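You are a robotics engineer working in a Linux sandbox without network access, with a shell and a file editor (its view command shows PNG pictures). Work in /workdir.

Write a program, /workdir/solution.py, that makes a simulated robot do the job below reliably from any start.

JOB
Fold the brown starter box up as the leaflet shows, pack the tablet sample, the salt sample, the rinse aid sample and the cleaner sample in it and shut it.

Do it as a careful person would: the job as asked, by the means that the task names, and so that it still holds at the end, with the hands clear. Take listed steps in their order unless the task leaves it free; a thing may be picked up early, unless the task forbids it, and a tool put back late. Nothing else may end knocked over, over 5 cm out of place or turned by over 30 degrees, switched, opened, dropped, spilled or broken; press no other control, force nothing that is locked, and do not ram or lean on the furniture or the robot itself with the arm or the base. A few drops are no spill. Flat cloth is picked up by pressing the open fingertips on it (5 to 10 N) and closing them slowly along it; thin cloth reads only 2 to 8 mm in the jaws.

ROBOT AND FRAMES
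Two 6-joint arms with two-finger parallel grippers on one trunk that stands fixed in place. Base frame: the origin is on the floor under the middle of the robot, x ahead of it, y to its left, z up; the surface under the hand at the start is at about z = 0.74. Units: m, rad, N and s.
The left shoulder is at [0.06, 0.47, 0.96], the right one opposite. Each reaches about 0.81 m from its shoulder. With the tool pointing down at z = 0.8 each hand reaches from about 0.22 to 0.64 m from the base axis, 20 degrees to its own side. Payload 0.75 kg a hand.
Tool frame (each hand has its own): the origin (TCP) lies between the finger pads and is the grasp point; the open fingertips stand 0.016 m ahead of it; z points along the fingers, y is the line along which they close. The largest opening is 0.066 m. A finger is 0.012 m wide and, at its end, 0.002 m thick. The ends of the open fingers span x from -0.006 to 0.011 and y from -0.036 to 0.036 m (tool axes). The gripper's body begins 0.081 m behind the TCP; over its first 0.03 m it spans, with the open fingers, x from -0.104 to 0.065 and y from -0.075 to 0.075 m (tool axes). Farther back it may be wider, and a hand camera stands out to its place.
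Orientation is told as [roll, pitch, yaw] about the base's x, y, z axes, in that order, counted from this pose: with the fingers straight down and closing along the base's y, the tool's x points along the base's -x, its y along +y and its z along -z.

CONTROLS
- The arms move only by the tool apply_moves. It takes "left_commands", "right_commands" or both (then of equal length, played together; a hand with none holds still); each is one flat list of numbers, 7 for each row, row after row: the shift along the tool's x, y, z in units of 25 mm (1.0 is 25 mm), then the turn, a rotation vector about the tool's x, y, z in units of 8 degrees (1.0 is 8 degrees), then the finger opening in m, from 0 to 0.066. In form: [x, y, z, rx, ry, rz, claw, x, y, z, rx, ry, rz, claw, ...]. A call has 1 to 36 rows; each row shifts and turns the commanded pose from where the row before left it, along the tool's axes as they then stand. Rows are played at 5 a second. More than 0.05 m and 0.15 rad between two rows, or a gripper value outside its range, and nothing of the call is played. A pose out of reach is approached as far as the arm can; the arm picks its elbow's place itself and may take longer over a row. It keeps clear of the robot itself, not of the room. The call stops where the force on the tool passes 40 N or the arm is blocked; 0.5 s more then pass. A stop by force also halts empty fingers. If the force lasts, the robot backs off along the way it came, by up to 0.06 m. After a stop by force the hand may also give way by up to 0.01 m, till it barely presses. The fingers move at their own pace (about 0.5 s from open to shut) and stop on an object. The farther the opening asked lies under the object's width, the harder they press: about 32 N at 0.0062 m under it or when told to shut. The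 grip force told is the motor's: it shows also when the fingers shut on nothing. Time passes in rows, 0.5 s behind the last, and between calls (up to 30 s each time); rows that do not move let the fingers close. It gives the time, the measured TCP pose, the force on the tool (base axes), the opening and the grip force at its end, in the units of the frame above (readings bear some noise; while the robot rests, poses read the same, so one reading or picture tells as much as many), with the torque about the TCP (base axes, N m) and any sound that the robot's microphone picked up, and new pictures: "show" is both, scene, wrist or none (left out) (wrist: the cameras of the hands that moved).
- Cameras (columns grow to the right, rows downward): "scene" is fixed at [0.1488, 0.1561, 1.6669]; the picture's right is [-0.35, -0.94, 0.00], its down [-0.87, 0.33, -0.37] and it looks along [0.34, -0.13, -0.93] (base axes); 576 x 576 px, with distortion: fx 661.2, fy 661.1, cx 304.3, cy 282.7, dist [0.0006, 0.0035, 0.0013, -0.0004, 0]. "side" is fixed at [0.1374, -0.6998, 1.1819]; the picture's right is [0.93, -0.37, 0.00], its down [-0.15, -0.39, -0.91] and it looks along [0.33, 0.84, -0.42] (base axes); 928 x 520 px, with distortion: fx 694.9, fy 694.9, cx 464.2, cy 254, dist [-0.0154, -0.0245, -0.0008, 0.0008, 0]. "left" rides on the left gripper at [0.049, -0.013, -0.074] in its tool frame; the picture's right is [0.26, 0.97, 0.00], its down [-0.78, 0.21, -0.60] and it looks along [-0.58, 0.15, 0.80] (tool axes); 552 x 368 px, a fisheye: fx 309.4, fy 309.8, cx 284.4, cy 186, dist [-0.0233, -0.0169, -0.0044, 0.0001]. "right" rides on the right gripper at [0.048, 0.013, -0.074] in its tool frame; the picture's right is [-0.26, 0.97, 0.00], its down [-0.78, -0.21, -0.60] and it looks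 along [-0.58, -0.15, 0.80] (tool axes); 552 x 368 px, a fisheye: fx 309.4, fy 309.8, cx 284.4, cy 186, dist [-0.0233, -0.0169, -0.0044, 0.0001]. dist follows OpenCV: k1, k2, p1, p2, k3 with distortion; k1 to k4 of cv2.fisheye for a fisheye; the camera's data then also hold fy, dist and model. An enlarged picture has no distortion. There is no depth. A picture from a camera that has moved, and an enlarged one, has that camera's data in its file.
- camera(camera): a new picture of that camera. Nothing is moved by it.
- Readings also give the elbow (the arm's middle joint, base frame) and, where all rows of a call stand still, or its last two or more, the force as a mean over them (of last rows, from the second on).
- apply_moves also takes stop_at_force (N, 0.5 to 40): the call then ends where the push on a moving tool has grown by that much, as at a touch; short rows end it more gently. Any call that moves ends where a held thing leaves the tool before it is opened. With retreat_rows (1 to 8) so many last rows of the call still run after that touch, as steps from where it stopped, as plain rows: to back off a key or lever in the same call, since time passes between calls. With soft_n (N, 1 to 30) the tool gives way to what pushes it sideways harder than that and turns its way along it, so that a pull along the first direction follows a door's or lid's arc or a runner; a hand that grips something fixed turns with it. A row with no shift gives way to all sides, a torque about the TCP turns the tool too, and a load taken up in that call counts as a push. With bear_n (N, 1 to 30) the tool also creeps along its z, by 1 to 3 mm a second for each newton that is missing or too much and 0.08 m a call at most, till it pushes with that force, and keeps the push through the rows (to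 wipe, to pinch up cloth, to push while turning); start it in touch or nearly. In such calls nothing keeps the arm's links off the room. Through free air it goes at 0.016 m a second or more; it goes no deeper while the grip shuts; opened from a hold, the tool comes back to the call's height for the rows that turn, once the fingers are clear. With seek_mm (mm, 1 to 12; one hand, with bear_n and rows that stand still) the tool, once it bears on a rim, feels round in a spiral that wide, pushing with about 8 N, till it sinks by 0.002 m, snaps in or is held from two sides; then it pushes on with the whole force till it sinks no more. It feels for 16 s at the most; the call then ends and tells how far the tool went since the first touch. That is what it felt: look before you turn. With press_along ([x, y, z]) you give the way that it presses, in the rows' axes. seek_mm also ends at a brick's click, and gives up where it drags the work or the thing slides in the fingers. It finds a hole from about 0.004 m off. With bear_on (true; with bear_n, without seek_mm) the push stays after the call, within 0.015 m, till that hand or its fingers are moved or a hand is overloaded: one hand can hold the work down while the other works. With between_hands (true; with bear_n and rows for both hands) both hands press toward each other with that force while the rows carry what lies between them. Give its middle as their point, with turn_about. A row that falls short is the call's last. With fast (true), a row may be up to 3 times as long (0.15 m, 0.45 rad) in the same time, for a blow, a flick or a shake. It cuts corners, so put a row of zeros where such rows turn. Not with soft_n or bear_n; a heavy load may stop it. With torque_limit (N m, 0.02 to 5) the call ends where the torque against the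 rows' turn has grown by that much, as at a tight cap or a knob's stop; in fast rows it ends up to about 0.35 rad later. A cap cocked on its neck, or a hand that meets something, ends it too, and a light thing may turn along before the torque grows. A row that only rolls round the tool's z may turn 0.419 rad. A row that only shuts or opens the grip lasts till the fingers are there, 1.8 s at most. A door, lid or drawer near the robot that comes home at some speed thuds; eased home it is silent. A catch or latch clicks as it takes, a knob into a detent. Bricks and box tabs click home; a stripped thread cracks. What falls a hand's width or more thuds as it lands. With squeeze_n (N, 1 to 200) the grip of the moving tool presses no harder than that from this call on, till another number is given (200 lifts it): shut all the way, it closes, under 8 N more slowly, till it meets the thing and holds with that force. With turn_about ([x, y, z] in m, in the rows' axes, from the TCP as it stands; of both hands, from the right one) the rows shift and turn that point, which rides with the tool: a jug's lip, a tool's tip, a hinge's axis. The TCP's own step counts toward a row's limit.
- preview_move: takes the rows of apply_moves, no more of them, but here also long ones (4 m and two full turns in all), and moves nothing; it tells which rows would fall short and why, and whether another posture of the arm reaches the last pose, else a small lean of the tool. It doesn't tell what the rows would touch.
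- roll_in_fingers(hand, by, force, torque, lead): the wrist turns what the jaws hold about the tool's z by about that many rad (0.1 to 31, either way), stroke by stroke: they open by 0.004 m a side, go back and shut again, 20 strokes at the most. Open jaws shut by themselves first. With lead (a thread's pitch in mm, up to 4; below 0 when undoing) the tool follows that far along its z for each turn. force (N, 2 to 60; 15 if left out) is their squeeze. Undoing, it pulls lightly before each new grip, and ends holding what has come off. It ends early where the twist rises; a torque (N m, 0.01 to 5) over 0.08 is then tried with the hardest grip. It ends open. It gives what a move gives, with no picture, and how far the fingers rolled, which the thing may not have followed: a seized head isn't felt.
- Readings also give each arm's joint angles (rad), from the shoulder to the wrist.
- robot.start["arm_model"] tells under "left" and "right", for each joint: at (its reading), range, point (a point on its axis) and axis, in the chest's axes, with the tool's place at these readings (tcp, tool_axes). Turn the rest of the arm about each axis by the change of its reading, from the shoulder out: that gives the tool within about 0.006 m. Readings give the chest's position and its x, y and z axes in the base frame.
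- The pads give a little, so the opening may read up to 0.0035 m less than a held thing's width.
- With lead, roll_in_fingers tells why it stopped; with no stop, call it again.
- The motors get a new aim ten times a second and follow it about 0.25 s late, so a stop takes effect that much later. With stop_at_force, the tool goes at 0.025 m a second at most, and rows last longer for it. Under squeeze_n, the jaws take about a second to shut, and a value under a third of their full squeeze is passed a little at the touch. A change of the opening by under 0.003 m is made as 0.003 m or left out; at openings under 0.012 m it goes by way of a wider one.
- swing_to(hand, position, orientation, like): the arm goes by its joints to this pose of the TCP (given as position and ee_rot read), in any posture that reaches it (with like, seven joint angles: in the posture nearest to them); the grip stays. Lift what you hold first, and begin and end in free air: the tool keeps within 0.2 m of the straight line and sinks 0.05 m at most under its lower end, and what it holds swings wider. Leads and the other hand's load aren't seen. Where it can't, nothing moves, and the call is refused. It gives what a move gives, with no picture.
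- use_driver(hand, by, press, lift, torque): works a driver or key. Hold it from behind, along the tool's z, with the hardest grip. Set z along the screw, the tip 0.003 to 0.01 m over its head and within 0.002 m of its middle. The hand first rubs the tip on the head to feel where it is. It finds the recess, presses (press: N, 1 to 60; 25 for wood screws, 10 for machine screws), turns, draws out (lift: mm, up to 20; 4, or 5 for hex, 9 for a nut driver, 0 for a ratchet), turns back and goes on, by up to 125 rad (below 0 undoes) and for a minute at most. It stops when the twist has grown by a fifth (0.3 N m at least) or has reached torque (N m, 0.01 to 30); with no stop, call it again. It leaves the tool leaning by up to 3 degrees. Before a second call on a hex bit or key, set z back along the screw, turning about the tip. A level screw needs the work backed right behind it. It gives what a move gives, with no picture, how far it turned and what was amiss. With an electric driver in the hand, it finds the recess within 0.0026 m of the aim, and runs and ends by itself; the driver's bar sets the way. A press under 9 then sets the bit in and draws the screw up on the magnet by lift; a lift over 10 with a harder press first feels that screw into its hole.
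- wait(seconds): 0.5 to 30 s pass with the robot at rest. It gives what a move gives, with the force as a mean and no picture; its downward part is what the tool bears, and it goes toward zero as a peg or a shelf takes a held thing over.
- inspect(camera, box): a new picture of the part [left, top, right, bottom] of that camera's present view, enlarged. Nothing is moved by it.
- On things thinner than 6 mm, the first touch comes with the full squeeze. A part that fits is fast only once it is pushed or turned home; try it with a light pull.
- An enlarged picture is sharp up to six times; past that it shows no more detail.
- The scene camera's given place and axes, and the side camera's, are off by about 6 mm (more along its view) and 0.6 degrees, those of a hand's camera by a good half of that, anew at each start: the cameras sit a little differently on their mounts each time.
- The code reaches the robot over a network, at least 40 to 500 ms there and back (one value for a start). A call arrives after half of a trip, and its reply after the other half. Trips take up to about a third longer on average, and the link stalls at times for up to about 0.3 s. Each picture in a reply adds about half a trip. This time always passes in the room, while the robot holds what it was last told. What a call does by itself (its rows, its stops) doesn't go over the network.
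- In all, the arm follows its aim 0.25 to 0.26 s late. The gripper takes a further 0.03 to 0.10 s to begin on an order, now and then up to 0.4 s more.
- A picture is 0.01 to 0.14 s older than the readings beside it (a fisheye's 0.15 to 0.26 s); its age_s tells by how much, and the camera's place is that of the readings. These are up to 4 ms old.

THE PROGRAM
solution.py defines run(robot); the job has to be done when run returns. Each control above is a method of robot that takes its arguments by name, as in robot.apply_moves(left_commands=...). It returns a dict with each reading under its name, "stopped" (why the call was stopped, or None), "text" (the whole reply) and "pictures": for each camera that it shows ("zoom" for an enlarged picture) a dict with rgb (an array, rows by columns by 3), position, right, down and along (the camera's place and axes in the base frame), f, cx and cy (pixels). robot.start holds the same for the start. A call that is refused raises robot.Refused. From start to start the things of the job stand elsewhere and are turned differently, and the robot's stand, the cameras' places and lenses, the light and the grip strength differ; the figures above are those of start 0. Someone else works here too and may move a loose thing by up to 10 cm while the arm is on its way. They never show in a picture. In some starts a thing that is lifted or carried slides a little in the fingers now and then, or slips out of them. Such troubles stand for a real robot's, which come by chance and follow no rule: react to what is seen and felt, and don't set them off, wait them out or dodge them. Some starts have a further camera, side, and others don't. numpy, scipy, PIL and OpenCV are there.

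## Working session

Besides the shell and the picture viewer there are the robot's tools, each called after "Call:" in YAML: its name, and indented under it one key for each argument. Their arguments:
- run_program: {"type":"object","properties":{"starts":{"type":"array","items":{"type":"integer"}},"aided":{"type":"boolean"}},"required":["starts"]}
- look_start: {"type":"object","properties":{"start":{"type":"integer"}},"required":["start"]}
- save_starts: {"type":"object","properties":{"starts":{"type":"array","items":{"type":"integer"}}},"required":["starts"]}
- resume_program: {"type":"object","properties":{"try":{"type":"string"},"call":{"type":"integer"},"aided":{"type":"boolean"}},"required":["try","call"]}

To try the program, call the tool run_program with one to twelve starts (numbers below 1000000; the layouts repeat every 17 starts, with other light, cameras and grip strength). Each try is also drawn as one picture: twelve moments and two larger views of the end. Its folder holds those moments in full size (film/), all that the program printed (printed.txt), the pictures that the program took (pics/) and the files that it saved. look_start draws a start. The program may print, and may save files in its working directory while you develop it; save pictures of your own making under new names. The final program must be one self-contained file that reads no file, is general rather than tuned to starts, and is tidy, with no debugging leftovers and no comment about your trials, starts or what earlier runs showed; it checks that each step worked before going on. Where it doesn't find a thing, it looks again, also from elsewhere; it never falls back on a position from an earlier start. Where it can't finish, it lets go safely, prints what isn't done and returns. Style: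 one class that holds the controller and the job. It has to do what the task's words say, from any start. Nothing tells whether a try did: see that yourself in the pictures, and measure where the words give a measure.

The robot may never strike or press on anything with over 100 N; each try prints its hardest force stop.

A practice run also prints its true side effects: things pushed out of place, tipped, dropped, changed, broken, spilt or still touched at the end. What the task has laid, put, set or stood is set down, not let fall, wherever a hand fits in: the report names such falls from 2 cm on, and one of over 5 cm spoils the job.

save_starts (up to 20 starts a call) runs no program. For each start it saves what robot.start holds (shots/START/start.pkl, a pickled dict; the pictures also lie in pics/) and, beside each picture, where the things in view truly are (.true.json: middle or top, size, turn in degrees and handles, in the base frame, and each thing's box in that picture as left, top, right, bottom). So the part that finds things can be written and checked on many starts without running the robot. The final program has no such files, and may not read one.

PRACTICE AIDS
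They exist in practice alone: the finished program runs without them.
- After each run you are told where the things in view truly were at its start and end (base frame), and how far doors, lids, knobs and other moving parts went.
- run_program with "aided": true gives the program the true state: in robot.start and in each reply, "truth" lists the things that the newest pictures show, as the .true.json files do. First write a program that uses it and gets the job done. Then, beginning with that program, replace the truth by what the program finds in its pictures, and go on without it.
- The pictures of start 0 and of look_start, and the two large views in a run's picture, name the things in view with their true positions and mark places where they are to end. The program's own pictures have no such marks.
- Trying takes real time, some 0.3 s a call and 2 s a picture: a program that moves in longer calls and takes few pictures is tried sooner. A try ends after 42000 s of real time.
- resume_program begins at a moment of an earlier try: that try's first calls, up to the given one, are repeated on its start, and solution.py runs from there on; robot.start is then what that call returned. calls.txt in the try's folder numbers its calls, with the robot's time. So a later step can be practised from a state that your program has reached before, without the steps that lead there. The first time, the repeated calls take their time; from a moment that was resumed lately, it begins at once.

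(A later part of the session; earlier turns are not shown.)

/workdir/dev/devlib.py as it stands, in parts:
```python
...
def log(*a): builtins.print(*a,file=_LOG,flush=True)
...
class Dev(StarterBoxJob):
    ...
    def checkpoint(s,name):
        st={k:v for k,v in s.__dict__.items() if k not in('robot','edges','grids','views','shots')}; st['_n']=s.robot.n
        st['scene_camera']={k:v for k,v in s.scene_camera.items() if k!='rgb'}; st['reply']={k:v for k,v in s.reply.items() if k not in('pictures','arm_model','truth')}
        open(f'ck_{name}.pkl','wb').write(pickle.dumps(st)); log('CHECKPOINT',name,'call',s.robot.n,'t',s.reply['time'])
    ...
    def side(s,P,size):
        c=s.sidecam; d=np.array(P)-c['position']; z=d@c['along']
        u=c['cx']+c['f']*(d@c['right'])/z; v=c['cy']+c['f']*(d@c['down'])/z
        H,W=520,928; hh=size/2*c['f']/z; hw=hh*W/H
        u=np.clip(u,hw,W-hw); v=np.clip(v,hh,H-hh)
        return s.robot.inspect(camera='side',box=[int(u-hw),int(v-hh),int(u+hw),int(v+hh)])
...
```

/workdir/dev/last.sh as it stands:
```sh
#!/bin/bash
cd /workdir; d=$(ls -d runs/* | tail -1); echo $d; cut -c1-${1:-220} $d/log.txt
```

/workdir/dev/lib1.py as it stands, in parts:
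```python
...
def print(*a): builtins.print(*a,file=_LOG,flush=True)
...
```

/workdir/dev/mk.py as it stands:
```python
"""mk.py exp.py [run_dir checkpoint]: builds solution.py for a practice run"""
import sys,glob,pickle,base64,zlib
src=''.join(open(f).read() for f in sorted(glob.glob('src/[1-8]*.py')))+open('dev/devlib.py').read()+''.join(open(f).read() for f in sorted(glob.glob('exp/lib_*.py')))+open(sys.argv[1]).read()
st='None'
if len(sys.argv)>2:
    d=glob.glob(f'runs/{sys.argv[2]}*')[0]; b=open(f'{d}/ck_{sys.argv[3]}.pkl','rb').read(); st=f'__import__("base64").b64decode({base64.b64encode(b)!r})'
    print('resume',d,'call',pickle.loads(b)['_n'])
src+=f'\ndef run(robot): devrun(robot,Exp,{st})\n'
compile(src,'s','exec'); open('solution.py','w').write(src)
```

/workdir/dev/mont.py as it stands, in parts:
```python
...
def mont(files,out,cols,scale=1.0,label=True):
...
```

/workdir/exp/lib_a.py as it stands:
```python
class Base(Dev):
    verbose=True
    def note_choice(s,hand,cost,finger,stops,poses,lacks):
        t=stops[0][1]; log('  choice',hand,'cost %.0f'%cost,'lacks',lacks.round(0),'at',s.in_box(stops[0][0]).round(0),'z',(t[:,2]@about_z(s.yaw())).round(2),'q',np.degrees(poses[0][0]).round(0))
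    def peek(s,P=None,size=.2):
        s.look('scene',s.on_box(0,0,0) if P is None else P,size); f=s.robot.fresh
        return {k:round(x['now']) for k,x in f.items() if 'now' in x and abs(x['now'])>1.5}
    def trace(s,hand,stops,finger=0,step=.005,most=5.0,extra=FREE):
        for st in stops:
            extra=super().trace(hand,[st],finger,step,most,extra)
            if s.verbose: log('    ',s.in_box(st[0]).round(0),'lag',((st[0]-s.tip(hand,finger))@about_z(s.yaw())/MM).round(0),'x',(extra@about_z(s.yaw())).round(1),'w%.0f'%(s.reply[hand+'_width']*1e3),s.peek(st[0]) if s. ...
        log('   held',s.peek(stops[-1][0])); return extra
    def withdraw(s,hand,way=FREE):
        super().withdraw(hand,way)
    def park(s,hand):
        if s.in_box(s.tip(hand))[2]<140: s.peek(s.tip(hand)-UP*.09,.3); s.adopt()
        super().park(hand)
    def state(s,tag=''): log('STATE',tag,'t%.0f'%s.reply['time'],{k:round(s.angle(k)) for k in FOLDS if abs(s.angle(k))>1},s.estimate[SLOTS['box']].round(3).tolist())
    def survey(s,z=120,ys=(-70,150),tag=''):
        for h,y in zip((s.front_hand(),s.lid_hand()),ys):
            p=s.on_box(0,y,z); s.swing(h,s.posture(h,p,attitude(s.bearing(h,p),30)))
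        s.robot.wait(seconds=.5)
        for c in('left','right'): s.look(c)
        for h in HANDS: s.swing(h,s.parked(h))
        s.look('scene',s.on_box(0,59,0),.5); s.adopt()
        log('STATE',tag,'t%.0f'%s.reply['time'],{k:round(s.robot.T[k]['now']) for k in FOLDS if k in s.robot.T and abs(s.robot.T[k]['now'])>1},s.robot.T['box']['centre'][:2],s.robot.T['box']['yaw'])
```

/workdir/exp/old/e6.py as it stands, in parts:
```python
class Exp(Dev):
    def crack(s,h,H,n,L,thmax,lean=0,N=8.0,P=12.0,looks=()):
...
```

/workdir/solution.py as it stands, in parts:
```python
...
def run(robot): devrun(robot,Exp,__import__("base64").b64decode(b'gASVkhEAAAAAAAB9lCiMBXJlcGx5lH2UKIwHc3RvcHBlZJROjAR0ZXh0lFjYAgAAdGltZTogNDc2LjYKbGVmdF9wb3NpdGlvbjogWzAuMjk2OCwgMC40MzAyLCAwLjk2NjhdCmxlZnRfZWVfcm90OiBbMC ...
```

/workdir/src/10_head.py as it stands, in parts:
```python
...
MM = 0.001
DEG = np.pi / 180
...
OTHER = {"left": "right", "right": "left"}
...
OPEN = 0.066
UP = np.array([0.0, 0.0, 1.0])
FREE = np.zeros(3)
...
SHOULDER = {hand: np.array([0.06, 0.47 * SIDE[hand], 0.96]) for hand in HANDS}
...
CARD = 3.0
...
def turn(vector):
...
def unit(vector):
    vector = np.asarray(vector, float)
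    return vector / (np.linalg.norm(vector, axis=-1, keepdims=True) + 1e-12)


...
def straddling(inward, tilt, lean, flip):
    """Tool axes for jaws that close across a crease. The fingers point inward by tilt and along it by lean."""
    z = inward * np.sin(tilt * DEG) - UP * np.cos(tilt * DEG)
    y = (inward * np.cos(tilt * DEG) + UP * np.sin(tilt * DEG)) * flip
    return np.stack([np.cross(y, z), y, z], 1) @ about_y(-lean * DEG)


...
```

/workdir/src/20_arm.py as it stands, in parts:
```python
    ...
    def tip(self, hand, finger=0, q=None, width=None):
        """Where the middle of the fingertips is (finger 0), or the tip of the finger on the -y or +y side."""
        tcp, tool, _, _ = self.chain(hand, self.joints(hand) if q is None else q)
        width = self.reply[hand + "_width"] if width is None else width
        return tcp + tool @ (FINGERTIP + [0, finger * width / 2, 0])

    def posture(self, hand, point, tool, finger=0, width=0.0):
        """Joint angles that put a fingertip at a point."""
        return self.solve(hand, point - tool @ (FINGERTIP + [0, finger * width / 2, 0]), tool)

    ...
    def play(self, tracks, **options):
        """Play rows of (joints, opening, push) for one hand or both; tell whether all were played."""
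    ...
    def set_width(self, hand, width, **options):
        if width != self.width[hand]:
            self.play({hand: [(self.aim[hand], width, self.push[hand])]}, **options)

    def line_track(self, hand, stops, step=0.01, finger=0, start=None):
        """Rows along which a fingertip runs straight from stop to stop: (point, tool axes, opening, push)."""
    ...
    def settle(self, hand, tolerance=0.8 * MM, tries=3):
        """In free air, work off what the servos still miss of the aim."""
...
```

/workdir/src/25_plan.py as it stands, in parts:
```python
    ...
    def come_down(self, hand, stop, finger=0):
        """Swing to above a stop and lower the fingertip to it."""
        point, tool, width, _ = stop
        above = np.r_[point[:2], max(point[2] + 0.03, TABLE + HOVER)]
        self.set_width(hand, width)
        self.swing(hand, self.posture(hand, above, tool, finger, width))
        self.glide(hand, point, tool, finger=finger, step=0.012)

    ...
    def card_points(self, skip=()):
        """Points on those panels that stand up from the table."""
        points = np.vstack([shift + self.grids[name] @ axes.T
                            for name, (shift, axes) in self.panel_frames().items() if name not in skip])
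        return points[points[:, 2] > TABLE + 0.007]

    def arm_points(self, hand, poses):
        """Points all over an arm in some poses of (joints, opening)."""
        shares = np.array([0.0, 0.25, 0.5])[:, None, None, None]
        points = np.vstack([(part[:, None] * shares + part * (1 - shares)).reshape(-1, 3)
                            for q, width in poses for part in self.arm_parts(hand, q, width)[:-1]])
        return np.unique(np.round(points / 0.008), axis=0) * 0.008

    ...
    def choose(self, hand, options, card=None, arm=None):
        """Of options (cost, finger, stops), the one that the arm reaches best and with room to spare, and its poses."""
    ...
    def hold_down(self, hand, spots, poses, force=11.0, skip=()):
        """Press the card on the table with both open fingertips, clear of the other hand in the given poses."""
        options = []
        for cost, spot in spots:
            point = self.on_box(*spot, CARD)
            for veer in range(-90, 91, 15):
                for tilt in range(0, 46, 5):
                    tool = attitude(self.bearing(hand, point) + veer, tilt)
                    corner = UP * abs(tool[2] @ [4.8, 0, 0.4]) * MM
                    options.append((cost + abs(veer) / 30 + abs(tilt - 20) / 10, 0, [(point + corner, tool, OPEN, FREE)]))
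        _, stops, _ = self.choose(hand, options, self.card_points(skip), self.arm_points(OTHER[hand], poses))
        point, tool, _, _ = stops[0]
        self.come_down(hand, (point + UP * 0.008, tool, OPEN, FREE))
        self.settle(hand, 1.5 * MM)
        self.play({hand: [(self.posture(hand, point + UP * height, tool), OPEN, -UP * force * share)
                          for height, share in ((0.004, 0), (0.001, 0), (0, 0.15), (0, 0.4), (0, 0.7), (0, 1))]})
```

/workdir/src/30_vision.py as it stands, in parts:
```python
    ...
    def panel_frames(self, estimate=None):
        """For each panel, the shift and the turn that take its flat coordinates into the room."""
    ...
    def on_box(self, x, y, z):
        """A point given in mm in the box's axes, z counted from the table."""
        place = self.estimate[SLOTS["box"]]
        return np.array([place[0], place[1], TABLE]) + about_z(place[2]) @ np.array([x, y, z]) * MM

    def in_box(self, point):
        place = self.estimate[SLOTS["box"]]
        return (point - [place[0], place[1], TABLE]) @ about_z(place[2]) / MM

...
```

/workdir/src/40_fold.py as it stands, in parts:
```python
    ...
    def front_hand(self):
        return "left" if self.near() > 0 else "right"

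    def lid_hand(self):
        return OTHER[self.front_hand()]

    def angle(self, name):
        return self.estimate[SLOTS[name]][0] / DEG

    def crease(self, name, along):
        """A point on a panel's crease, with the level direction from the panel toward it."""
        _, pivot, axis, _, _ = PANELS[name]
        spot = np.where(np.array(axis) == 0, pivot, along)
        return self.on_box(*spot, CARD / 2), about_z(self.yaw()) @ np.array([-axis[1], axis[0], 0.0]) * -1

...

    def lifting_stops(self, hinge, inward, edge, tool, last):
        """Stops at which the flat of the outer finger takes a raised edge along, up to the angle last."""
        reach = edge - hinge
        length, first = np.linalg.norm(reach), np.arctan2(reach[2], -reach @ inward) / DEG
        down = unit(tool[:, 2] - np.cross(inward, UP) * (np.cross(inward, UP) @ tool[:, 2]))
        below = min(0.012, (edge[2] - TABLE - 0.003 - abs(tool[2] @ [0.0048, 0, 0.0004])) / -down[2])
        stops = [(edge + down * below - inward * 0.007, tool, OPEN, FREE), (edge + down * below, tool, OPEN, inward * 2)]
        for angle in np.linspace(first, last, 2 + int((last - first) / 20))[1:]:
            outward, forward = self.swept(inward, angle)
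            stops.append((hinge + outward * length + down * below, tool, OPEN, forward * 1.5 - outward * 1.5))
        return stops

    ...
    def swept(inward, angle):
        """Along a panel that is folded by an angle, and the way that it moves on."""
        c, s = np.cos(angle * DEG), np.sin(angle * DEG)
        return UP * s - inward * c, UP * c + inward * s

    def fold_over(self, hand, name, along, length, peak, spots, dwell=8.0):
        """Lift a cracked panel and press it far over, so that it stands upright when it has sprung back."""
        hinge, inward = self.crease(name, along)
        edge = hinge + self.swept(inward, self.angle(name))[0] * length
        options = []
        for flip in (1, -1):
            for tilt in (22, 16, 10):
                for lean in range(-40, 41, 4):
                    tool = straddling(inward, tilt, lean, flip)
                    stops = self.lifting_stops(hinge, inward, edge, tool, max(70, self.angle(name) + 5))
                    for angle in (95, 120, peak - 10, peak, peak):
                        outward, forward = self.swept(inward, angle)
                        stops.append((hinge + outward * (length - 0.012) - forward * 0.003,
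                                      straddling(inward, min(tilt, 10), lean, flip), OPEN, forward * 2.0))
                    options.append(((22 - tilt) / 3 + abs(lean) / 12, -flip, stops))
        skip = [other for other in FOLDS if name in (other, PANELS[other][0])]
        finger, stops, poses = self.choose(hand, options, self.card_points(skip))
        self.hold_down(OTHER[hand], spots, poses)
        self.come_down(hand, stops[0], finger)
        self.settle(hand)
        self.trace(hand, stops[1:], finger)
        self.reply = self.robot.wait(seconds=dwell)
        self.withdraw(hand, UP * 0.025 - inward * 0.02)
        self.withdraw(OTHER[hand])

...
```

Call:
resume_program:
  try: "030_start3"
  call: 323
  aided: true

```text
start 3: the program ran to its end; ended at 665 s after 111 calls; force stops 0; side effects: none; picture: runs/031_start3/film.png
truly, at the start (base frame, m): brown starter box middle [0.395, -0.025, 0.741], turned 179.0 degrees; tablet sample middle [0.606, -0.083, 0.749], turned 175.0 degrees; brown starter box inside top [0.395, -0.026, 0.743], turned 179.0 degrees; salt sample middle [0.604, 0.042, 0.749], turned -166.0 degrees; rinse aid sample middle [0.677, -0.167, 0.749], turned -104.0 degrees; cleaner sample middle [0.595, -0.258, 0.749], turned 136.0 degrees; brown starter box front wall middle [0.396, 0.07, 0.741], turned to -0.0 degrees (shut 90.0, open 0.0); brown starter box wall top middle [0.396, 0.096, 0.741], turned to -0.0 degrees (shut 90.0, open 0.0); brown starter box right front ear middle [0.282, 0.074, 0.741], turned to -0.0 degrees (shut 90.0, open 0.0); brown starter box lid middle [0.392, -0.208, 0.741], turned to -0.0 degrees (shut 90.0, open 0.0); brown starter box inner wall middle [0.397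, 0.121, 0.741], turned to 0.0 degrees (shut 90.0, open 0.0); brown starter box right side middle [0.28, -0.023, 0.741], turned to 0.0 degrees (shut 90.0, open 0.0); brown starter box lid flap middle [0.391, -0.292, 0.741], turned to 0.0 degrees (shut 90.0, open 0.0); brown starter box right lid wing middle [0.288, -0.209, 0.741], turned to 0.0 degrees (shut 90.0, open 0.0); brown starter box back wall middle [0.393, -0.119, 0.741], turned to -0.0 degrees (shut 90.0, open 0.0); brass hose adapter middle [0.358, 0.212, 0.759], turned -90.0 degrees
truly, at the end (base frame, m): brown starter box middle [0.39, 0.025, 0.742], turned -179.0 degrees; tablet sample middle [0.606, -0.083, 0.749], turned 175.0 degrees; brown starter box inside top [0.39, 0.024, 0.743], turned -179.0 degrees; salt sample middle [0.604, 0.042, 0.749], turned -166.0 degrees; rinse aid sample middle [0.677, -0.167, 0.749], turned -104.0 degrees; cleaner sample middle [0.595, -0.258, 0.749], turned 136.0 degrees; green flow restrictor middle [0.353, 0.33, 0.746], turned -90.0 degrees; inlet valve body middle [0.452, 0.44, 0.765], turned -90.0 degrees; yellow strainer middle [0.348, 0.275, 0.75], turned -90.0 degrees; orange coil middle [0.446, 0.311, 0.755], turned -95.0 degrees; bamboo tray middle [0.423, -0.563, 0.751], turned -90.0 degrees; steel plunger middle [0.433, 0.588, 0.765], turned -90.0 degrees; brass hose adapter middle [0.359, 0.214, 0.759], turned -89.0 degrees; brown starter box lid flap middle [0.396, -0.242, 0.742], turned to 0.2 degrees (shut 90.0, open 0.0); plunger block middle [0.433, 0.61, 0.748], turned -90.0 degrees; blue coil middle [0.446, 0.229, 0.755], turned -83.0 degrees
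truly, parts that move: brown starter box front wall turns from 90 (shut) to 0 (open) degrees: -0 at the start, -0 to 0.1 on the way, 0 at the end; brown starter box wall top turns from 90 (shut) to 0 (open) degrees: -0 at the start, -0 to -0 on the way, -0 at the end; brown starter box right front ear turns from 90 (shut) to 0 (open) degrees: -0 at the start, -13.1 to 141 on the way, 82 at the end; brown starter box lid turns from 90 (shut) to 0 (open) degrees: -0 at the start, -0 to -0 on the way, -0 at the end; brown starter box inner wall turns from 90 (shut) to 0 (open) degrees: 0 at the start, 0 to 0 on the way, 0 at the end; brown starter box right side turns from 90 (shut) to 0 (open) degrees: 0 at the start, 0 to 86.7 on the way, 85.3 at the end; brown starter box lid flap turns from 90 (shut) to 0 (open) degrees: 0 at the start, 0 to 0.2 on the way, 0.2 at the end; brown starter box right lid wing turns from 90 (shut) to 0 (open) degrees: 0 at the start, 0 to 0.1 on the way, 0.1 at the end
```

```bash
cd /workdir; dev/last.sh 200
```

```text
runs/031_start3
  choice left cost 0 lacks [0. 0. 0. 0.] at [-112. -107.   11.] z [ 0.16  0.42 -0.89] q [-28.  49.  75. -32.  56. 104.]
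  choice right cost 2 lacks [0. 0. 0. 0.] at [0. 0. 6.] z [-0.17 -0.47 -0.87] q [ 53.  47.  82.  22.  24. -36.]
     [-100. -111.   11.] lag [ 1. -0.  1.] x [ 0.4 -0.4  0.6] w26 {'ear-': -3, 'side+': 87, 'side-': 85, 'rear+': -13, 'rear-': -8}
     [ -82. -111.   11.] lag [-1. -2. -1.] x [ 0.  -0.3  0.3] w17 {'ear-': 23, 'side+': 87, 'side-': 85, 'rear+': -13}
     [ -66. -103.   12.] lag [-1. -1. -0.] x [-0.1 -0.4  0.2] w17 {'ear-': 44, 'side+': 87, 'side-': 85, 'rear+': -13}
     [-54. -89.  13.] lag [ 1. -1. -2.] x [ 0.  -0.5 -0.3] w17 {'ear-': 66, 'side+': 87, 'side-': 82, 'rear+': -13}
     [-49. -72.  14.] lag [ 1.  1. -0.] x [ 0.1 -0.5 -0.3] w17 {'ear-': 85, 'side-': 82, 'side+': 87, 'rear+': -13, 'rear-': -8}
     [-51. -54.  14.] lag [ 1.  2. -1.] x [-0.  -0.1 -0.7] w17 {'ear-': 106, 'side-': 81, 'side+': 87, 'rear+': -13, 'rear-': -8, 'ear+': -13}
     [-60. -38.  13.] lag [1. 1. 0.] x [-0.   0.  -0.8] w17 {'ear-': 129, 'side-': 80, 'side+': 87, 'rear+': -13, 'rear-': -8, 'ear+': -13}
     [-60. -38.  13.] lag [1. 1. 0.] x [ 0.3 -0.1 -0.6] w17 {'ear-': 130, 'side-': 80, 'side+': 87, 'rear+': -13, 'rear-': -8, 'ear+': -13}
   held {'ear-': 130, 'side-': 80, 'side+': 87, 'rear+': -13, 'rear-': -8, 'ear+': -13}
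STATE ear- t523 {'side+': 87, 'ear+': -13, 'rear+': -13, 'side-': 76, 'ear-': 76, 'rear-': -7, 'wing-': 20} [0.392, 0.026, -3.124]
  choice left cost 13 lacks [0. 0. 0. 0.] at [ 115. -105.   11.] z [-0.09  0.5  -0.86] q [-47.  25. 131. -98.  16. -75.]
  choice right cost 2 lacks [0. 0. 0. 0.] at [-0. 40.  5.] z [-0.26 -0.34 -0.91] q [54. 43. 88. -0. 24.  0.]
   held {'ear+': 140, 'side+': 81, 'rear+': -13, 'side-': 76, 'rear-': -8}
STATE ear+ t568 {'side+': 82, 'ear+': 82, 'rear+': -13, 'side-': 76, 'ear-': 76, 'rear-': -7, 'wing-': 20} [0.394, 0.029, -3.124]
  choice right cost 1 lacks [0. 0. 0. 0.] at [-112.  108.   11.] z [ 0.15 -0.49 -0.86] q [  31.   55.   64.   36.   59. -104.]
  choice left cost 2 lacks [0. 0. 0. 0.] at [0. 0. 6.] z [-0.05  0.5  -0.87] q [-46.  43.  91. -40.  27.  70.]
   held {'rear-': 136, 'side-': 79, 'ear+': 82, 'side+': 82, 'ear-': 76, 'rear+': -13}
STATE rear- t614 {'side+': 82, 'ear+': 82, 'rear+': -13, 'side-': 74, 'ear-': 76, 'rear-': 79, 'wing-': 20} [0.395, 0.027, -3.124]
  choice right cost 10 lacks [0. 0. 0. 0.] at [116. 106.  11.] z [-0.09 -0.57 -0.82] q [ 49.  30. 123. 102.  19.  74.]
  choice left cost 3 lacks [0. 0. 0. 0.] at [0. 0. 6.] z [-0.07  0.64 -0.77] q [-44.  42.  97. -73.  25. 104.]
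   STOP call 418 stopped in row 1 (right hand): the held thing left the tool; the commanded pose is now the measured one
   held {'rear+': 141, 'side+': 82, 'ear+': 82, 'ear-': 76, 'side-': 74, 'rear-': 79}
STATE rear+ t657 {'side+': 85, 'ear+': 82, 'rear+': 82, 'side-': 74, 'ear-': 76, 'rear-': 79, 'wing-': 20} [0.39, 0.025, -3.124]
STATE  t665 {'side+': 85, 'ear+': 82, 'rear+': 82, 'side-': 74, 'ear-': 76, 'rear-': 79} [0.39, 0.025] -179.0
CHECKPOINT ears call 434 t 665.2
```

```bash
cd /workdir; python3 - <<'E'
s=open('src/40_fold.py').read()
a=s.index("    def lifting_stops")
s=s[:a]+'''    def crack(self, hand, name, along, length, harder=0.0):
        """Break a flat panel's crease: with one fingertip pressed down inside it, squeeze the panel's edge and tip up."""
        hinge, inward = self.crease(name, along)
        inside = min(OPEN - length - 0.006, 0.017)
        options = []
        for flip in (1, -1):
            for lean in range(-18, 19, 2):
                slant = np.arcsin(straddling(inward, 0, lean, flip)[2] @ unit([4.8, 0, 0.4])) / DEG
                if -13 < slant < 1:
                    pivot = hinge + inward * inside + UP * (CARD / 2 - 4.8 * np.sin(slant * DEG)) * MM
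                    options.append((abs(slant + 5) / 8, flip,
                                    [(pivot, straddling(inward, tilt, lean, flip), OPEN - 0.005, FREE) for tilt in (0, -30)]))
        finger, stops, _ = self.choose(hand, options, self.card_points([name, "top", "front"]))
        pivot, level = stops[0][:2]

        def row(height, tip_up, width, press, order=None):
            tool = turn(np.cross(UP, inward) * tip_up * DEG) @ level
            return self.posture(hand, pivot + UP * height * MM, tool, finger, width), order or width, -UP * press

        self.come_down(hand, (pivot + UP * 0.01, turn(np.cross(UP, inward) * -5 * DEG) @ level, OPEN, FREE), finger)
        self.settle(hand)
        width, press = length + inside - 0.002, 9.0
        track = [row(6, -5, OPEN, 0), row(4, -5, OPEN, 0.5), row(2.7, -5, OPEN, 1.5)]
        track += [row(2.5, -5, gap, 1.5) for gap in np.linspace(OPEN, width, 4)[1:]]
        track += [row(1, -4, width, 3), row(0, -3.5, width, 6), row(0, -3.3, width, press)]
        going = self.play({hand: track}, squeeze_n=9 + harder)
        width = self.reply[hand + "_width"]
        going = going and self.play({hand: [row(0, -3.3, width - less * MM, press, width - 0.012) for less in (1, 1.5, 2, 2)]})
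        goal = press + harder + (7 if inward @ (pivot - SHOULDER[hand]) < 0 else 0)
        tipped = -3.3
        for tip_up in (0, 6, 12, 18, 24, 30):
            if not going:
                break
            width = self.reply[hand + "_width"]
            going = self.play({hand: [row(0, tipped + (tip_up - tipped) * share, width, press + (goal - press) * share,
                                          width - 0.01) for share in (0.25, 0.5, 0.75, 1)]})
            going &= self.reply[hand + "_width"] > width - 0.004 or self.reply[hand + "_grip_force"] > 1.5
            self.note_crack(hand, tip_up, goal)
            tipped, press = tip_up, goal
            goal = np.clip(press + (27 - np.linalg.norm(self.reply[hand + "_contact_force"])) * 0.4, 8, 20)
        if self.push[hand].any():
            self.play({hand: [row(0, tipped, width, 9, width - 0.01), row(0, tipped, min(width + 0.005, OPEN), 5),
                              row(0, 0.8 * tipped, min(width + 0.01, OPEN), 2.5), row(1, 0.6 * tipped, OPEN, 0),
                              row(3, 0.4 * tipped, OPEN, 0), row(6, 0.2 * tipped, OPEN, 0), row(12, 0, OPEN, 0)]})
        self.set_width(hand, OPEN)
        self.withdraw(hand)
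        return going

    def note_crack(self, hand, tip_up, goal):
        pass

'''+s[a:]
s+='''
    def roll_front(self, spots):
        """Raise the front wall, roll its top and the inner wall over the ears, and squeeze the tabs into their slots."""
        hand = self.front_hand()
        hinge, inward = self.crease("front", 0)
        shift, axes = self.panel_frames()["inner"]
        edge, ridge = shift + axes @ [0, -0.1655, 0], self.on_box(0, -68, 46.5)
        options = []
        for flip in (1, -1):
            for lean in range(-24, 25, 6):
                def over(angle, tilt, width, force):
                    outward, forward = self.swept(inward, angle)
                    return (ridge + outward * 0.031 - forward * 0.003, straddling(inward, tilt, lean, flip), width,
                            forward * force + inward * 1.0)

                stops = self.lifting_stops(hinge, inward, edge, straddling(inward, 22, lean, flip), 70)
                stops += [over(angle, 20, OPEN, force) for angle, force in ((80, 0.5), (105, 2), (130, 2), (155, 2.5))]
                stops += [over(180, 15, 0.04, 3), over(195, 10, 0.02, 3), over(195, 5, 0.0, 3)]
                options.append((abs(lean) / 12, -flip, stops))
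        finger, stops, poses = self.choose(hand, options, self.card_points(["front", "top", "inner"]))
        self.hold_down(OTHER[hand], spots, poses)
        self.come_down(hand, stops[0], finger)
        self.settle(hand)
        extra = self.trace(hand, stops[1:], finger)
        level = turn(np.cross(UP, inward) * 5 * DEG) @ stops[-1][1]

        def inside(y, z, tilt, width, push):
            return self.on_box(0, y, z), turn(np.cross(inward, UP) * tilt * DEG) @ level, width, push[0] * inward + push[1] * UP

        stops = [inside(-37, 51, -3, 0.0, (1, -3)), inside(-37, 51, -3, 0.056, (1, -3)), inside(-37, 49, 15, 0.056, (1, -3)),
                 inside(-37, 42, 15, 0.040, (0, -3)), inside(-39, 34, 10, 0.035, (0, -3)), inside(-44, 27, 5, 0.029, (0, -2)),
                 inside(-51, 21, 2, 0.022, (0, -1)), inside(-57, 18, 0, 0.016, (0, 0))]
        self.play({hand: [(self.aim[hand], 0.0, self.push[hand])]}, squeeze_n=200)
        self.trace(hand, stops, -finger, extra=extra)
        self.play({hand: self.line_track(hand, [(self.on_box(0, -68, 18), level, 0.0, FREE)], 0.002)})
        self.reply = self.robot.wait(seconds=3)
        self.note_crack(hand, 0, 0)
        self.set_width(hand, 0.03)
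        self.withdraw(hand)
        self.withdraw(OTHER[hand])
'''
open('src/40_fold.py','w').write(s)
s=open('exp/lib_a.py').read()
s+='''    def note_crack(s,h,a,P): log('    crack',a,'P%.0f'%P,'w%.1f'%(s.reply[h+'_width']*1e3),'g%.0f'%s.reply[h+'_grip_force'],'F%.0f'%np.linalg.norm(s.reply[h+'_contact_force']),s.in_box(s.tip(h)).round(0))
'''
s=s.replace("if 'now' in x and abs(x['now'])>1.5}","if 'now' in x and abs(x['now'])>1.5 and (s.only is None or k in s.only)}").replace("    verbose=True\n","    verbose=True; only=None\n")
s=s.replace("            if s.verbose: log(","            if s.verbose>2: s.side(st[0],.2)\n            if s.verbose: log(")
open('exp/lib_a.py','w').write(s)
E
cat > exp/f3.py <<'E'
class Exp(Base):
    def main(s):
        s.verbose=3; F,B=s.front_hand(),s.lid_hand(); s.only=('front','top','inner','side-','side+')
        for k in range(3):
            ok=s.crack(F,'inner',0,.042,k*1.5); s.state('crack %s'%ok)
            if s.angle('inner')+s.angle('top')>6: break
        s.checkpoint('cracked')
        s.roll_front([(abs(y-45)/10+abs(x)/10,(x,y)) for x in(-15,0,15) for y in(30,45,55,95,130)])
        s.state(); s.survey(); s.checkpoint('front')
E
python3 dev/mk.py exp/f3.py 031 ears
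```

```text
resume runs/031_start3 call 434
```

Call:
resume_program:
  try: "031_start3"
  call: 434
  aided: true

```text
start 3: the program ran to its end; ended at 803 s after 122 calls; force stops 0; side effects: none; picture: runs/032_start3/film.png
truly, at the start (base frame, m): brown starter box middle [0.395, -0.025, 0.741], turned 179.0 degrees; tablet sample middle [0.606, -0.083, 0.749], turned 175.0 degrees; brown starter box inside top [0.395, -0.026, 0.743], turned 179.0 degrees; salt sample middle [0.604, 0.042, 0.749], turned -166.0 degrees; rinse aid sample middle [0.677, -0.167, 0.749], turned -104.0 degrees; cleaner sample middle [0.595, -0.258, 0.749], turned 136.0 degrees; brown starter box front wall middle [0.396, 0.07, 0.741], turned to -0.0 degrees (shut 90.0, open 0.0); brown starter box wall top middle [0.396, 0.096, 0.741], turned to -0.0 degrees (shut 90.0, open 0.0); brown starter box right front ear middle [0.282, 0.074, 0.741], turned to -0.0 degrees (shut 90.0, open 0.0); brown starter box lid middle [0.392, -0.208, 0.741], turned to -0.0 degrees (shut 90.0, open 0.0); brown starter box inner wall middle [0.397, 0.121, 0.741], turned to 0.0 degrees (shut 90.0, open 0.0); brown starter box right side middle [0.28, -0.023, 0.741], turned to 0.0 degrees (shut 90.0, open 0.0); brown starter box lid flap middle [0.391, -0.292, 0.741], turned to 0.0 degrees (shut 90.0, open 0.0); brown starter box right lid wing middle [0.288, -0.209, 0.741], turned to 0.0 degrees (shut 90.0, open 0.0); brown starter box back wall middle [0.393, -0.119, 0.741], turned to -0.0 degrees (shut 90.0, open 0.0); brass hose adapter middle [0.358, 0.212, 0.759], turned -90.0 degrees
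truly, at the end (base frame, m): brown starter box middle [0.398, 0.014, 0.741], turned 179.0 degrees; tablet sample middle [0.606, -0.083, 0.749], turned 175.0 degrees; brown starter box inside top [0.398, 0.012, 0.743], turned 179.0 degrees; salt sample middle [0.604, 0.042, 0.749], turned -166.0 degrees; rinse aid sample middle [0.677, -0.167, 0.749], turned -104.0 degrees; cleaner sample middle [0.595, -0.258, 0.749], turned 136.0 degrees; green flow restrictor middle [0.353, 0.33, 0.746], turned -90.0 degrees; inlet valve body middle [0.452, 0.44, 0.765], turned -90.0 degrees; yellow strainer middle [0.348, 0.275, 0.75], turned -90.0 degrees; brown starter box lid flap middle [0.394, -0.251, 0.778], turned to 0.2 degrees (shut 90.0, open 0.0); orange coil middle [0.446, 0.311, 0.755], turned -95.0 degrees; bamboo tray middle [0.423, -0.563, 0.751], turned -90.0 degrees; steel plunger middle [0.433, 0.588, 0.765], turned -90.0 degrees; brass hose adapter middle [0.349, 0.216, 0.759], turned -89.0 degrees; plunger block middle [0.433, 0.61, 0.748], turned -90.0 degrees; blue coil middle [0.446, 0.229, 0.755], turned -83.0 degrees
truly, parts that move: brown starter box front wall turns from 90 (shut) to 0 (open) degrees: -0 at the start, -0.1 to 82.3 on the way, 44.8 at the end; brown starter box wall top turns from 90 (shut) to 0 (open) degrees: -0 at the start, -0 to 27.2 on the way, 9.8 at the end; brown starter box right front ear turns from 90 (shut) to 0 (open) degrees: -0 at the start, -13.1 to 141 on the way, 82 at the end; brown starter box lid turns from 90 (shut) to 0 (open) degrees: -0 at the start, -0 to 0.2 on the way, -0 at the end; brown starter box inner wall turns from 90 (shut) to 0 (open) degrees: 0 at the start, -4 to 14.9 on the way, 1 at the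 end; brown starter box right side turns from 90 (shut) to 0 (open) degrees: 0 at the start, 0 to 86.7 on the way, 82.1 at the end; brown starter box lid flap turns from 90 (shut) to 0 (open) degrees: 0 at the start, 0 to 0.2 on the way, 0.2 at the end; brown starter box right lid wing turns from 90 (shut) to 0 (open) degrees: 0 at the start, 0 to 0.1 on the way, 0.1 at the end
```

```bash
cd /workdir; dev/last.sh 200
```

```text
runs/032_start3
  choice left cost 0 lacks [0. 0. 0. 0.] at [   0. -106.    3.] z [ 0.  0. -1.] q [-43.  37.  96.   0.  47. 136.]
    crack 0 P9 w55.2 g9 F25 [  -3. -139.    2.]
    crack 6 P10 w55.0 g8 F27 [  -3. -138.    4.]
    crack 12 P10 w54.5 g7 F30 [  -3. -138.    7.]
    crack 18 P9 w54.1 g5 F28 [  -3. -137.   10.]
    crack 24 P8 w53.6 g8 F28 [  -3. -136.   13.]
    crack 30 P8 w52.9 g6 F29 [  -2. -134.   15.]
STATE crack True t695 {'top': 5, 'inner': -1, 'side+': 85, 'ear+': 82, 'rear+': 82, 'side-': 74, 'ear-': 76, 'rear-': 79, 'wing-': 20} [0.389, 0.022, -3.107]
  choice left cost 0 lacks [0. 0. 0. 0.] at [  -0. -106.    3.] z [ 0.  0. -1.] q [-44.  37.  96.   0.  47. 134.]
    crack 0 P10 w54.5 g9 F32 [  -4. -138.    1.]
    crack 6 P9 w54.1 g9 F26 [  -4. -138.    4.]
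    crack 12 P9 w53.6 g9 F29 [  -4. -138.    7.]
    crack 18 P8 w53.4 g8 F29 [  -4. -137.   10.]
    crack 24 P8 w52.7 g8 F30 [  -4. -135.   12.]
    crack 30 P8 w52.2 g10 F31 [  -4. -134.   15.]
STATE crack True t727 {'top': 7, 'inner': -1, 'side+': 85, 'ear+': 82, 'rear+': 82, 'side-': 74, 'ear-': 76, 'rear-': 79, 'wing-': 20} [0.39, 0.019, -3.107]
CHECKPOINT cracked call 466 t 727.4
  choice left cost 0 lacks [0. 0. 0. 0.] at [  -0. -171.    3.] z [-0.    0.37 -0.93] q [-35.  31. 109. -35.  31.  -8.]
  choice right cost 7 lacks [0. 0. 0. 0.] at [-0. 95.  6.] z [-0.11 -0.49 -0.87] q [ 43.  38. 101.  48.  24. -79.]
     [  -0. -164.    3.] lag [-2.  4.  4.] x [-0.6  0.8  0.6] w66 {'top': 8}
     [  -0. -158.   30.] lag [-6. -2.  4.] x [-1.1  0.3  1.9] w66 {'inner': 6, 'top': 18, 'front': 7}
     [  -0. -145.   54.] lag [-5. -4.  2.] x [-1.2 -0.7  2.9] w66 {'inner': 6, 'top': 18, 'front': 9}
     [  -0. -126.   73.] lag [-2. -1.  2.] x [-1.1 -1.2  3.8] w66 {'inner': 6, 'top': 17, 'front': 10}
     [  -0. -102.   86.] lag [0. 1. 2.] x [-1.  -1.2  4.3] w66 {'top': 17, 'inner': 6, 'front': 10, 'side+': 85}
     [  0. -76.  77.] lag [ 2.  0. -1.] x [-0.7 -1.3  4.1] w66 {'front': 9, 'top': 16, 'inner': 5, 'side+': 85}
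     [ -0. -63.  77.] lag [-3. -4. -2.] x [-0.8 -1.8  3.9] w66 {'front': 9, 'top': 16, 'inner': 4, 'side+': 85}
     [  0. -50.  72.] lag [-2.  7.  1.] x [-2.8  1.4  2.3] w66 {'front': 36, 'top': 5, 'inner': -2, 'side+': 85}
     [ -0. -41.  62.] lag [ 8. 20.  9.] x [-2.8  3.9  1.4] w66 {'front': 46, 'top': 4, 'inner': -3, 'side+': 85}
     [  0. -37.  49.] lag [11. 28. 14.] x [-1.6  3.9  2.6] w64 {'front': 59, 'top': 4, 'inner': -4, 'side+': 84}
     [ -0. -37.  41.] lag [11. 29.  8.] x [-0.5  3.7  3.4] w56 {'front': 63, 'top': 4, 'inner': -3, 'side+': 84}
     [ -0. -37.  41.] lag [ 9. 28.  5.] x [0.6 3.  3.9] w44 {'front': 66, 'top': 4, 'inner': -3, 'side+': 84}
   held {'front': 66, 'top': 4, 'inner': -3, 'side+': 84}
     [  0. -37.  51.] lag [14. 16.  2.] x [0.4 4.1 2.8] w2 {'front': 76, 'top': 7, 'side+': 83}
     [  0. -37.  51.] lag [-26. -21.   6.] x [-0.6  1.5  4.7] w56 {'front': 58, 'top': 10, 'side+': 83}
     [  0. -37.  49.] lag [-9. -9.  2.] x [-0.5 -0.3  5. ] w56 {'front': 41, 'top': 10, 'side+': 83}
     [  0. -37.  42.] lag [-4.  1.  5.] x [-0.5 -0.4  5. ] w40 {'front': 48, 'top': 10, 'side+': 83}
     [ -0. -39.  34.] lag [-0.  5.  5.] x [-0.6  0.3  5. ] w34 {'front': 52, 'top': 11, 'inner': 2, 'side+': 83}
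     [ -0. -44.  27.] lag [-0.  2.  1.] x [-0.9  0.8  4.8] w29 {'front': 58, 'top': 12, 'inner': 2, 'side+': 83}
     [  0. -51.  21.] lag [ 1.  0. -1.] x [-1.   1.   4.3] w22 {'front': 65, 'top': 10, 'side+': 82}
     [  0. -57.  18.] lag [ 1. -0. -2.] x [-1.2  1.2  3.4] w16 {'front': 69, 'top': 10, 'side+': 82}
   held {'front': 69, 'top': 10, 'side+': 82}
    crack 0 P0 w2.3 g33 F15 [  3. -66.  17.]
STATE  t794 {'front': 52, 'top': 10, 'back': 11, 'side+': 82, 'ear+': 82, 'rear+': 82, 'side-': 74, 'ear-': 76, 'rear-': 78, 'wing-': 20} [0.398, 0.014, 3.124]
STATE  t802 {'front': 45, 'top': 10, 'back': 11, 'side+': 82, 'ear+': 82, 'rear+': 82, 'side-': 74, 'ear-': 76, 'rear-': 78, 'wing-': 20} [0.398, 0.014] 179.0
CHECKPOINT front call 556 t 802.4
```

```bash
cd /workdir; ls runs/032_start3/pics | head -70 | tr '\n' ' '; cat dev/mont.py; python3 - <<'E'
import glob,cv2,json
f=[x for x in sorted(glob.glob('/workdir/runs/032_start3/pics/*.png')) if cv2.imread(x).shape[1]>cv2.imread(x).shape[0]*1.6]
print(len(f)); 
import subprocess
subprocess.run(['python3','dev/mont.py','view/a.png','3','0.45']+[f[i] for i in (0,1,2,7,9,12)])
E
```

```text
493_zoom.json 493_zoom.png 508_zoom.json 508_zoom.png 525_zoom.json 525_zoom.png 539_zoom.json 539_zoom.png 540_zoom.json 540_zoom.png 542_zoom.json 542_zoom.png 543_zoom.json 543_zoom.png 545_zoom.json 545_zoom.png 546_zoom.json 546_zoom.png 548_zoom.json 548_zoom.png 549_zoom.json 549_zoom.png 551_zoom.json 551_zoom.png 552_zoom.json 552_zoom.png 554_zoom.json 554_zoom.png 555_zoom.json 555_zoom.png 557_zoom.json 557_zoom.png 558_zoom.json 558_zoom.png 560_zoom.json 560_zoom.png 561_zoom.json 561_zoom.png 563_zoom.json 563_zoom.png 564_zoom.json 564_zoom.png 566_zoom.json 566_zoom.png 567_zoom.json 567_zoom.png 569_zoom.json 569_zoom.png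 570_zoom.json 570_zoom.png 572_zoom.json 572_zoom.png 573_zoom.json 573_zoom.png 574_zoom.json 574_zoom.png 577_zoom.json 577_zoom.png 578_zoom.json 578_zoom.png 581_zoom.json 581_zoom.png 582_zoom.json 582_zoom.png 584_zoom.json 584_zoom.png 585_zoom.json 585_zoom.png 587_zoom.json 587_zoom.png import sys, cv2, numpy as np
def mont(files,out,cols,scale=1.0,label=True):
    ims=[]
    for f in files:
        im=cv2.imread(f)
        if im is None: continue
        im=cv2.resize(im,None,fx=scale,fy=scale,interpolation=cv2.INTER_AREA if scale<1 else cv2.INTER_CUBIC)
        if label: cv2.putText(im,f[-28:],(3,14),0,0.45,(0,255,255),1)
        ims.append(im)
    h=max(i.shape[0] for i in ims); w=max(i.shape[1] for i in ims)
    rows=(len(ims)+cols-1)//cols
    M=np.zeros((rows*h,cols*w,3),np.uint8)
    for k,i in enumerate(ims):
        M[k//cols*h:k//cols*h+i.shape[0],k%cols*w:k%cols*w+i.shape[1]]=i
    cv2.imwrite(out,M)
if __name__=='__main__':
    mont(sys.argv[4:],sys.argv[1],int(sys.argv[2]),float(sys.argv[3]))
20
```

View /workdir/view/a.png

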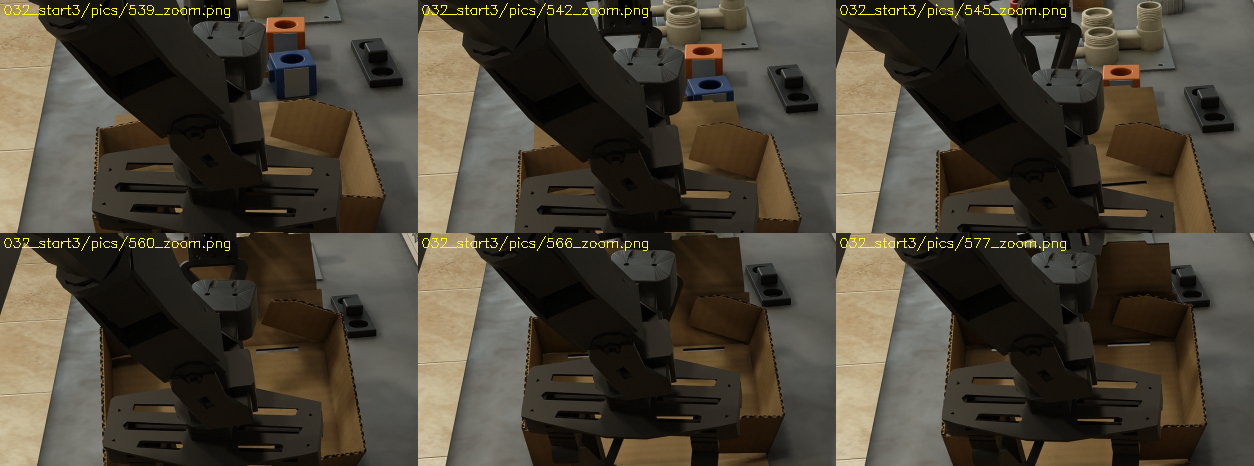

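```bash
cd /workdir; python3 - <<'E'
s=open('src/40_fold.py').read()
s=s.replace("def lifting_stops(self, hinge, inward, edge, tool, last):","def lifting_stops(self, hinge, inward, edge, tool, width, last):")
s=s.replace("- inward * 0.007, tool, OPEN, FREE), (edge + down * below, tool, OPEN, inward * 2)]","- inward * 0.007, tool, width, FREE), (edge + down * below, tool, width, inward * 2)]")
s=s.replace("down * below, tool, OPEN, forward * 1.5","down * below, tool, width, forward * 1.5")
s=s.replace("edge, tool, max(70,","edge, tool, OPEN, max(70,")
s=s.replace("straddling(inward, 22, lean, flip), 70)","straddling(inward, 22, lean, flip), 0.026, 70)").replace("over(angle, 20, OPEN, force)","over(angle, 20, 0.026, force)").replace("over(180, 15, 0.04, 3)","over(180, 15, 0.026, 3)")
s=s.replace("        self.hold_down(OTHER[hand], spots, poses)\n        self.come_down(hand, stops[0], finger)\n        self.settle(hand)\n        extra","        self.hold_down(OTHER[hand], spots, poses, 13.0)\n        self.come_down(hand, stops[0], finger)\n        self.settle(hand)\n        extra")
open('src/40_fold.py','w').write(s)
s=open('src/25_plan.py').read()
a=s.index("                    options.append((cost + abs(veer)")
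s=s[:a]+'''                    options += [(cost + abs(veer) / 30 + abs(tilt - 20) / 10 + (OPEN - width) * 60, 0,
                                 [(point + corner, tool, width, FREE)]) for width in (OPEN, 0.035)]
        _, stops, _ = self.choose(hand, options, self.card_points(skip), self.arm_points(OTHER[hand], poses))
        point, tool, width, _ = stops[0]
        self.come_down(hand, (point + UP * 0.008, tool, width, FREE))
        self.settle(hand, 1.5 * MM)
        self.play({hand: [(self.posture(hand, point + UP * height, tool), width, -UP * force * share)
                          for height, share in ((0.004, 0), (0.001, 0), (0, 0.15), (0, 0.4), (0, 0.7), (0, 1))]})
'''
open('src/25_plan.py','w').write(s)
E
cat > exp/f3.py <<'E'
class Exp(Base):
    def main(s):
        s.verbose=2; F,B=s.front_hand(),s.lid_hand(); s.only=('front','top','inner','side-','side+','back')
        s.roll_front([(abs(y-10)/8+abs(x)/10,(x,y)) for x in(-15,0,15) for y in(10,20,30,40)])
        s.state(); s.survey(); s.checkpoint('front')
E
python3 dev/mk.py exp/f3.py 032 cracked
```

```text
resume runs/032_start3 call 466
```

Call:
resume_program:
  try: "032_start3"
  call: 466
  aided: true

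```text
start 3: the program ran to its end; ended at 804 s after 71 calls; force stops 0; side effects: none; picture: runs/033_start3/film.png
truly, at the start (base frame, m): brown starter box middle [0.395, -0.025, 0.741], turned 179.0 degrees; tablet sample middle [0.606, -0.083, 0.749], turned 175.0 degrees; brown starter box inside top [0.395, -0.026, 0.743], turned 179.0 degrees; salt sample middle [0.604, 0.042, 0.749], turned -166.0 degrees; rinse aid sample middle [0.677, -0.167, 0.749], turned -104.0 degrees; cleaner sample middle [0.595, -0.258, 0.749], turned 136.0 degrees; brown starter box front wall middle [0.396, 0.07, 0.741], turned to -0.0 degrees (shut 90.0, open 0.0); brown starter box wall top middle [0.396, 0.096, 0.741], turned to -0.0 degrees (shut 90.0, open 0.0); brown starter box right front ear middle [0.282, 0.074, 0.741], turned to -0.0 degrees (shut 90.0, open 0.0); brown starter box lid middle [0.392, -0.208, 0.741], turned to -0.0 degrees (shut 90.0, open 0.0); brown starter box inner wall middle [0.397, 0.121, 0.741], turned to 0.0 degrees (shut 90.0, open 0.0); brown starter box right side middle [0.28, -0.023, 0.741], turned to 0.0 degrees (shut 90.0, open 0.0); brown starter box lid flap middle [0.391, -0.292, 0.741], turned to 0.0 degrees (shut 90.0, open 0.0); brown starter box right lid wing middle [0.288, -0.209, 0.741], turned to 0.0 degrees (shut 90.0, open 0.0); brown starter box back wall middle [0.393, -0.119, 0.741], turned to -0.0 degrees (shut 90.0, open 0.0); brass hose adapter middle [0.358, 0.212, 0.759], turned -90.0 degrees
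truly, at the end (base frame, m): brown starter box middle [0.392, 0.02, 0.742], turned -178.0 degrees; tablet sample middle [0.606, -0.083, 0.749], turned 175.0 degrees; brown starter box inside top [0.392, 0.018, 0.743], turned -178.0 degrees; salt sample middle [0.604, 0.042, 0.749], turned -166.0 degrees; rinse aid sample middle [0.677, -0.167, 0.749], turned -104.0 degrees; cleaner sample middle [0.595, -0.258, 0.749], turned 136.0 degrees; green flow restrictor middle [0.353, 0.33, 0.746], turned -90.0 degrees; inlet valve body middle [0.452, 0.44, 0.765], turned -90.0 degrees; yellow strainer middle [0.348, 0.275, 0.75], turned -90.0 degrees; orange coil middle [0.446, 0.311, 0.755], turned -95.0 degrees; bamboo tray middle [0.423, -0.563, 0.751], turned -90.0 degrees; steel plunger middle [0.433, 0.588, 0.765], turned -90.0 degrees; brass hose adapter middle [0.347, 0.216, 0.759], turned -89.0 degrees; brown starter box lid flap middle [0.401, -0.247, 0.742], turned to 0.2 degrees (shut 90.0, open 0.0); plunger block middle [0.433, 0.61, 0.748], turned -90.0 degrees; blue coil middle [0.446, 0.229, 0.755], turned -83.0 degrees
truly, parts that move: brown starter box front wall turns from 90 (shut) to 0 (open) degrees: -0 at the start, -0.1 to 0.4 on the way, 0.3 at the end; brown starter box wall top turns from 90 (shut) to 0 (open) degrees: -0 at the start, -0 to 27.2 on the way, 9.4 at the end; brown starter box right front ear turns from 90 (shut) to 0 (open) degrees: -0 at the start, -0 to 82 on the way, 81.8 at the end; brown starter box lid turns from 90 (shut) to 0 (open) degrees: -0 at the start, -0 to -0 on the way, -0 at the end; brown starter box inner wall turns from 90 (shut) to 0 (open) degrees: 0 at the start, -1.7 to 14.9 on the way, 0.8 at the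 end; brown starter box right side turns from 90 (shut) to 0 (open) degrees: 0 at the start, 0 to 85.3 on the way, 85.2 at the end; brown starter box lid flap turns from 90 (shut) to 0 (open) degrees: 0 at the start, 0 to 0.2 on the way, 0.2 at the end; brown starter box right lid wing turns from 90 (shut) to 0 (open) degrees: 0 at the start, 0 to 0.1 on the way, 0.1 at the end
```

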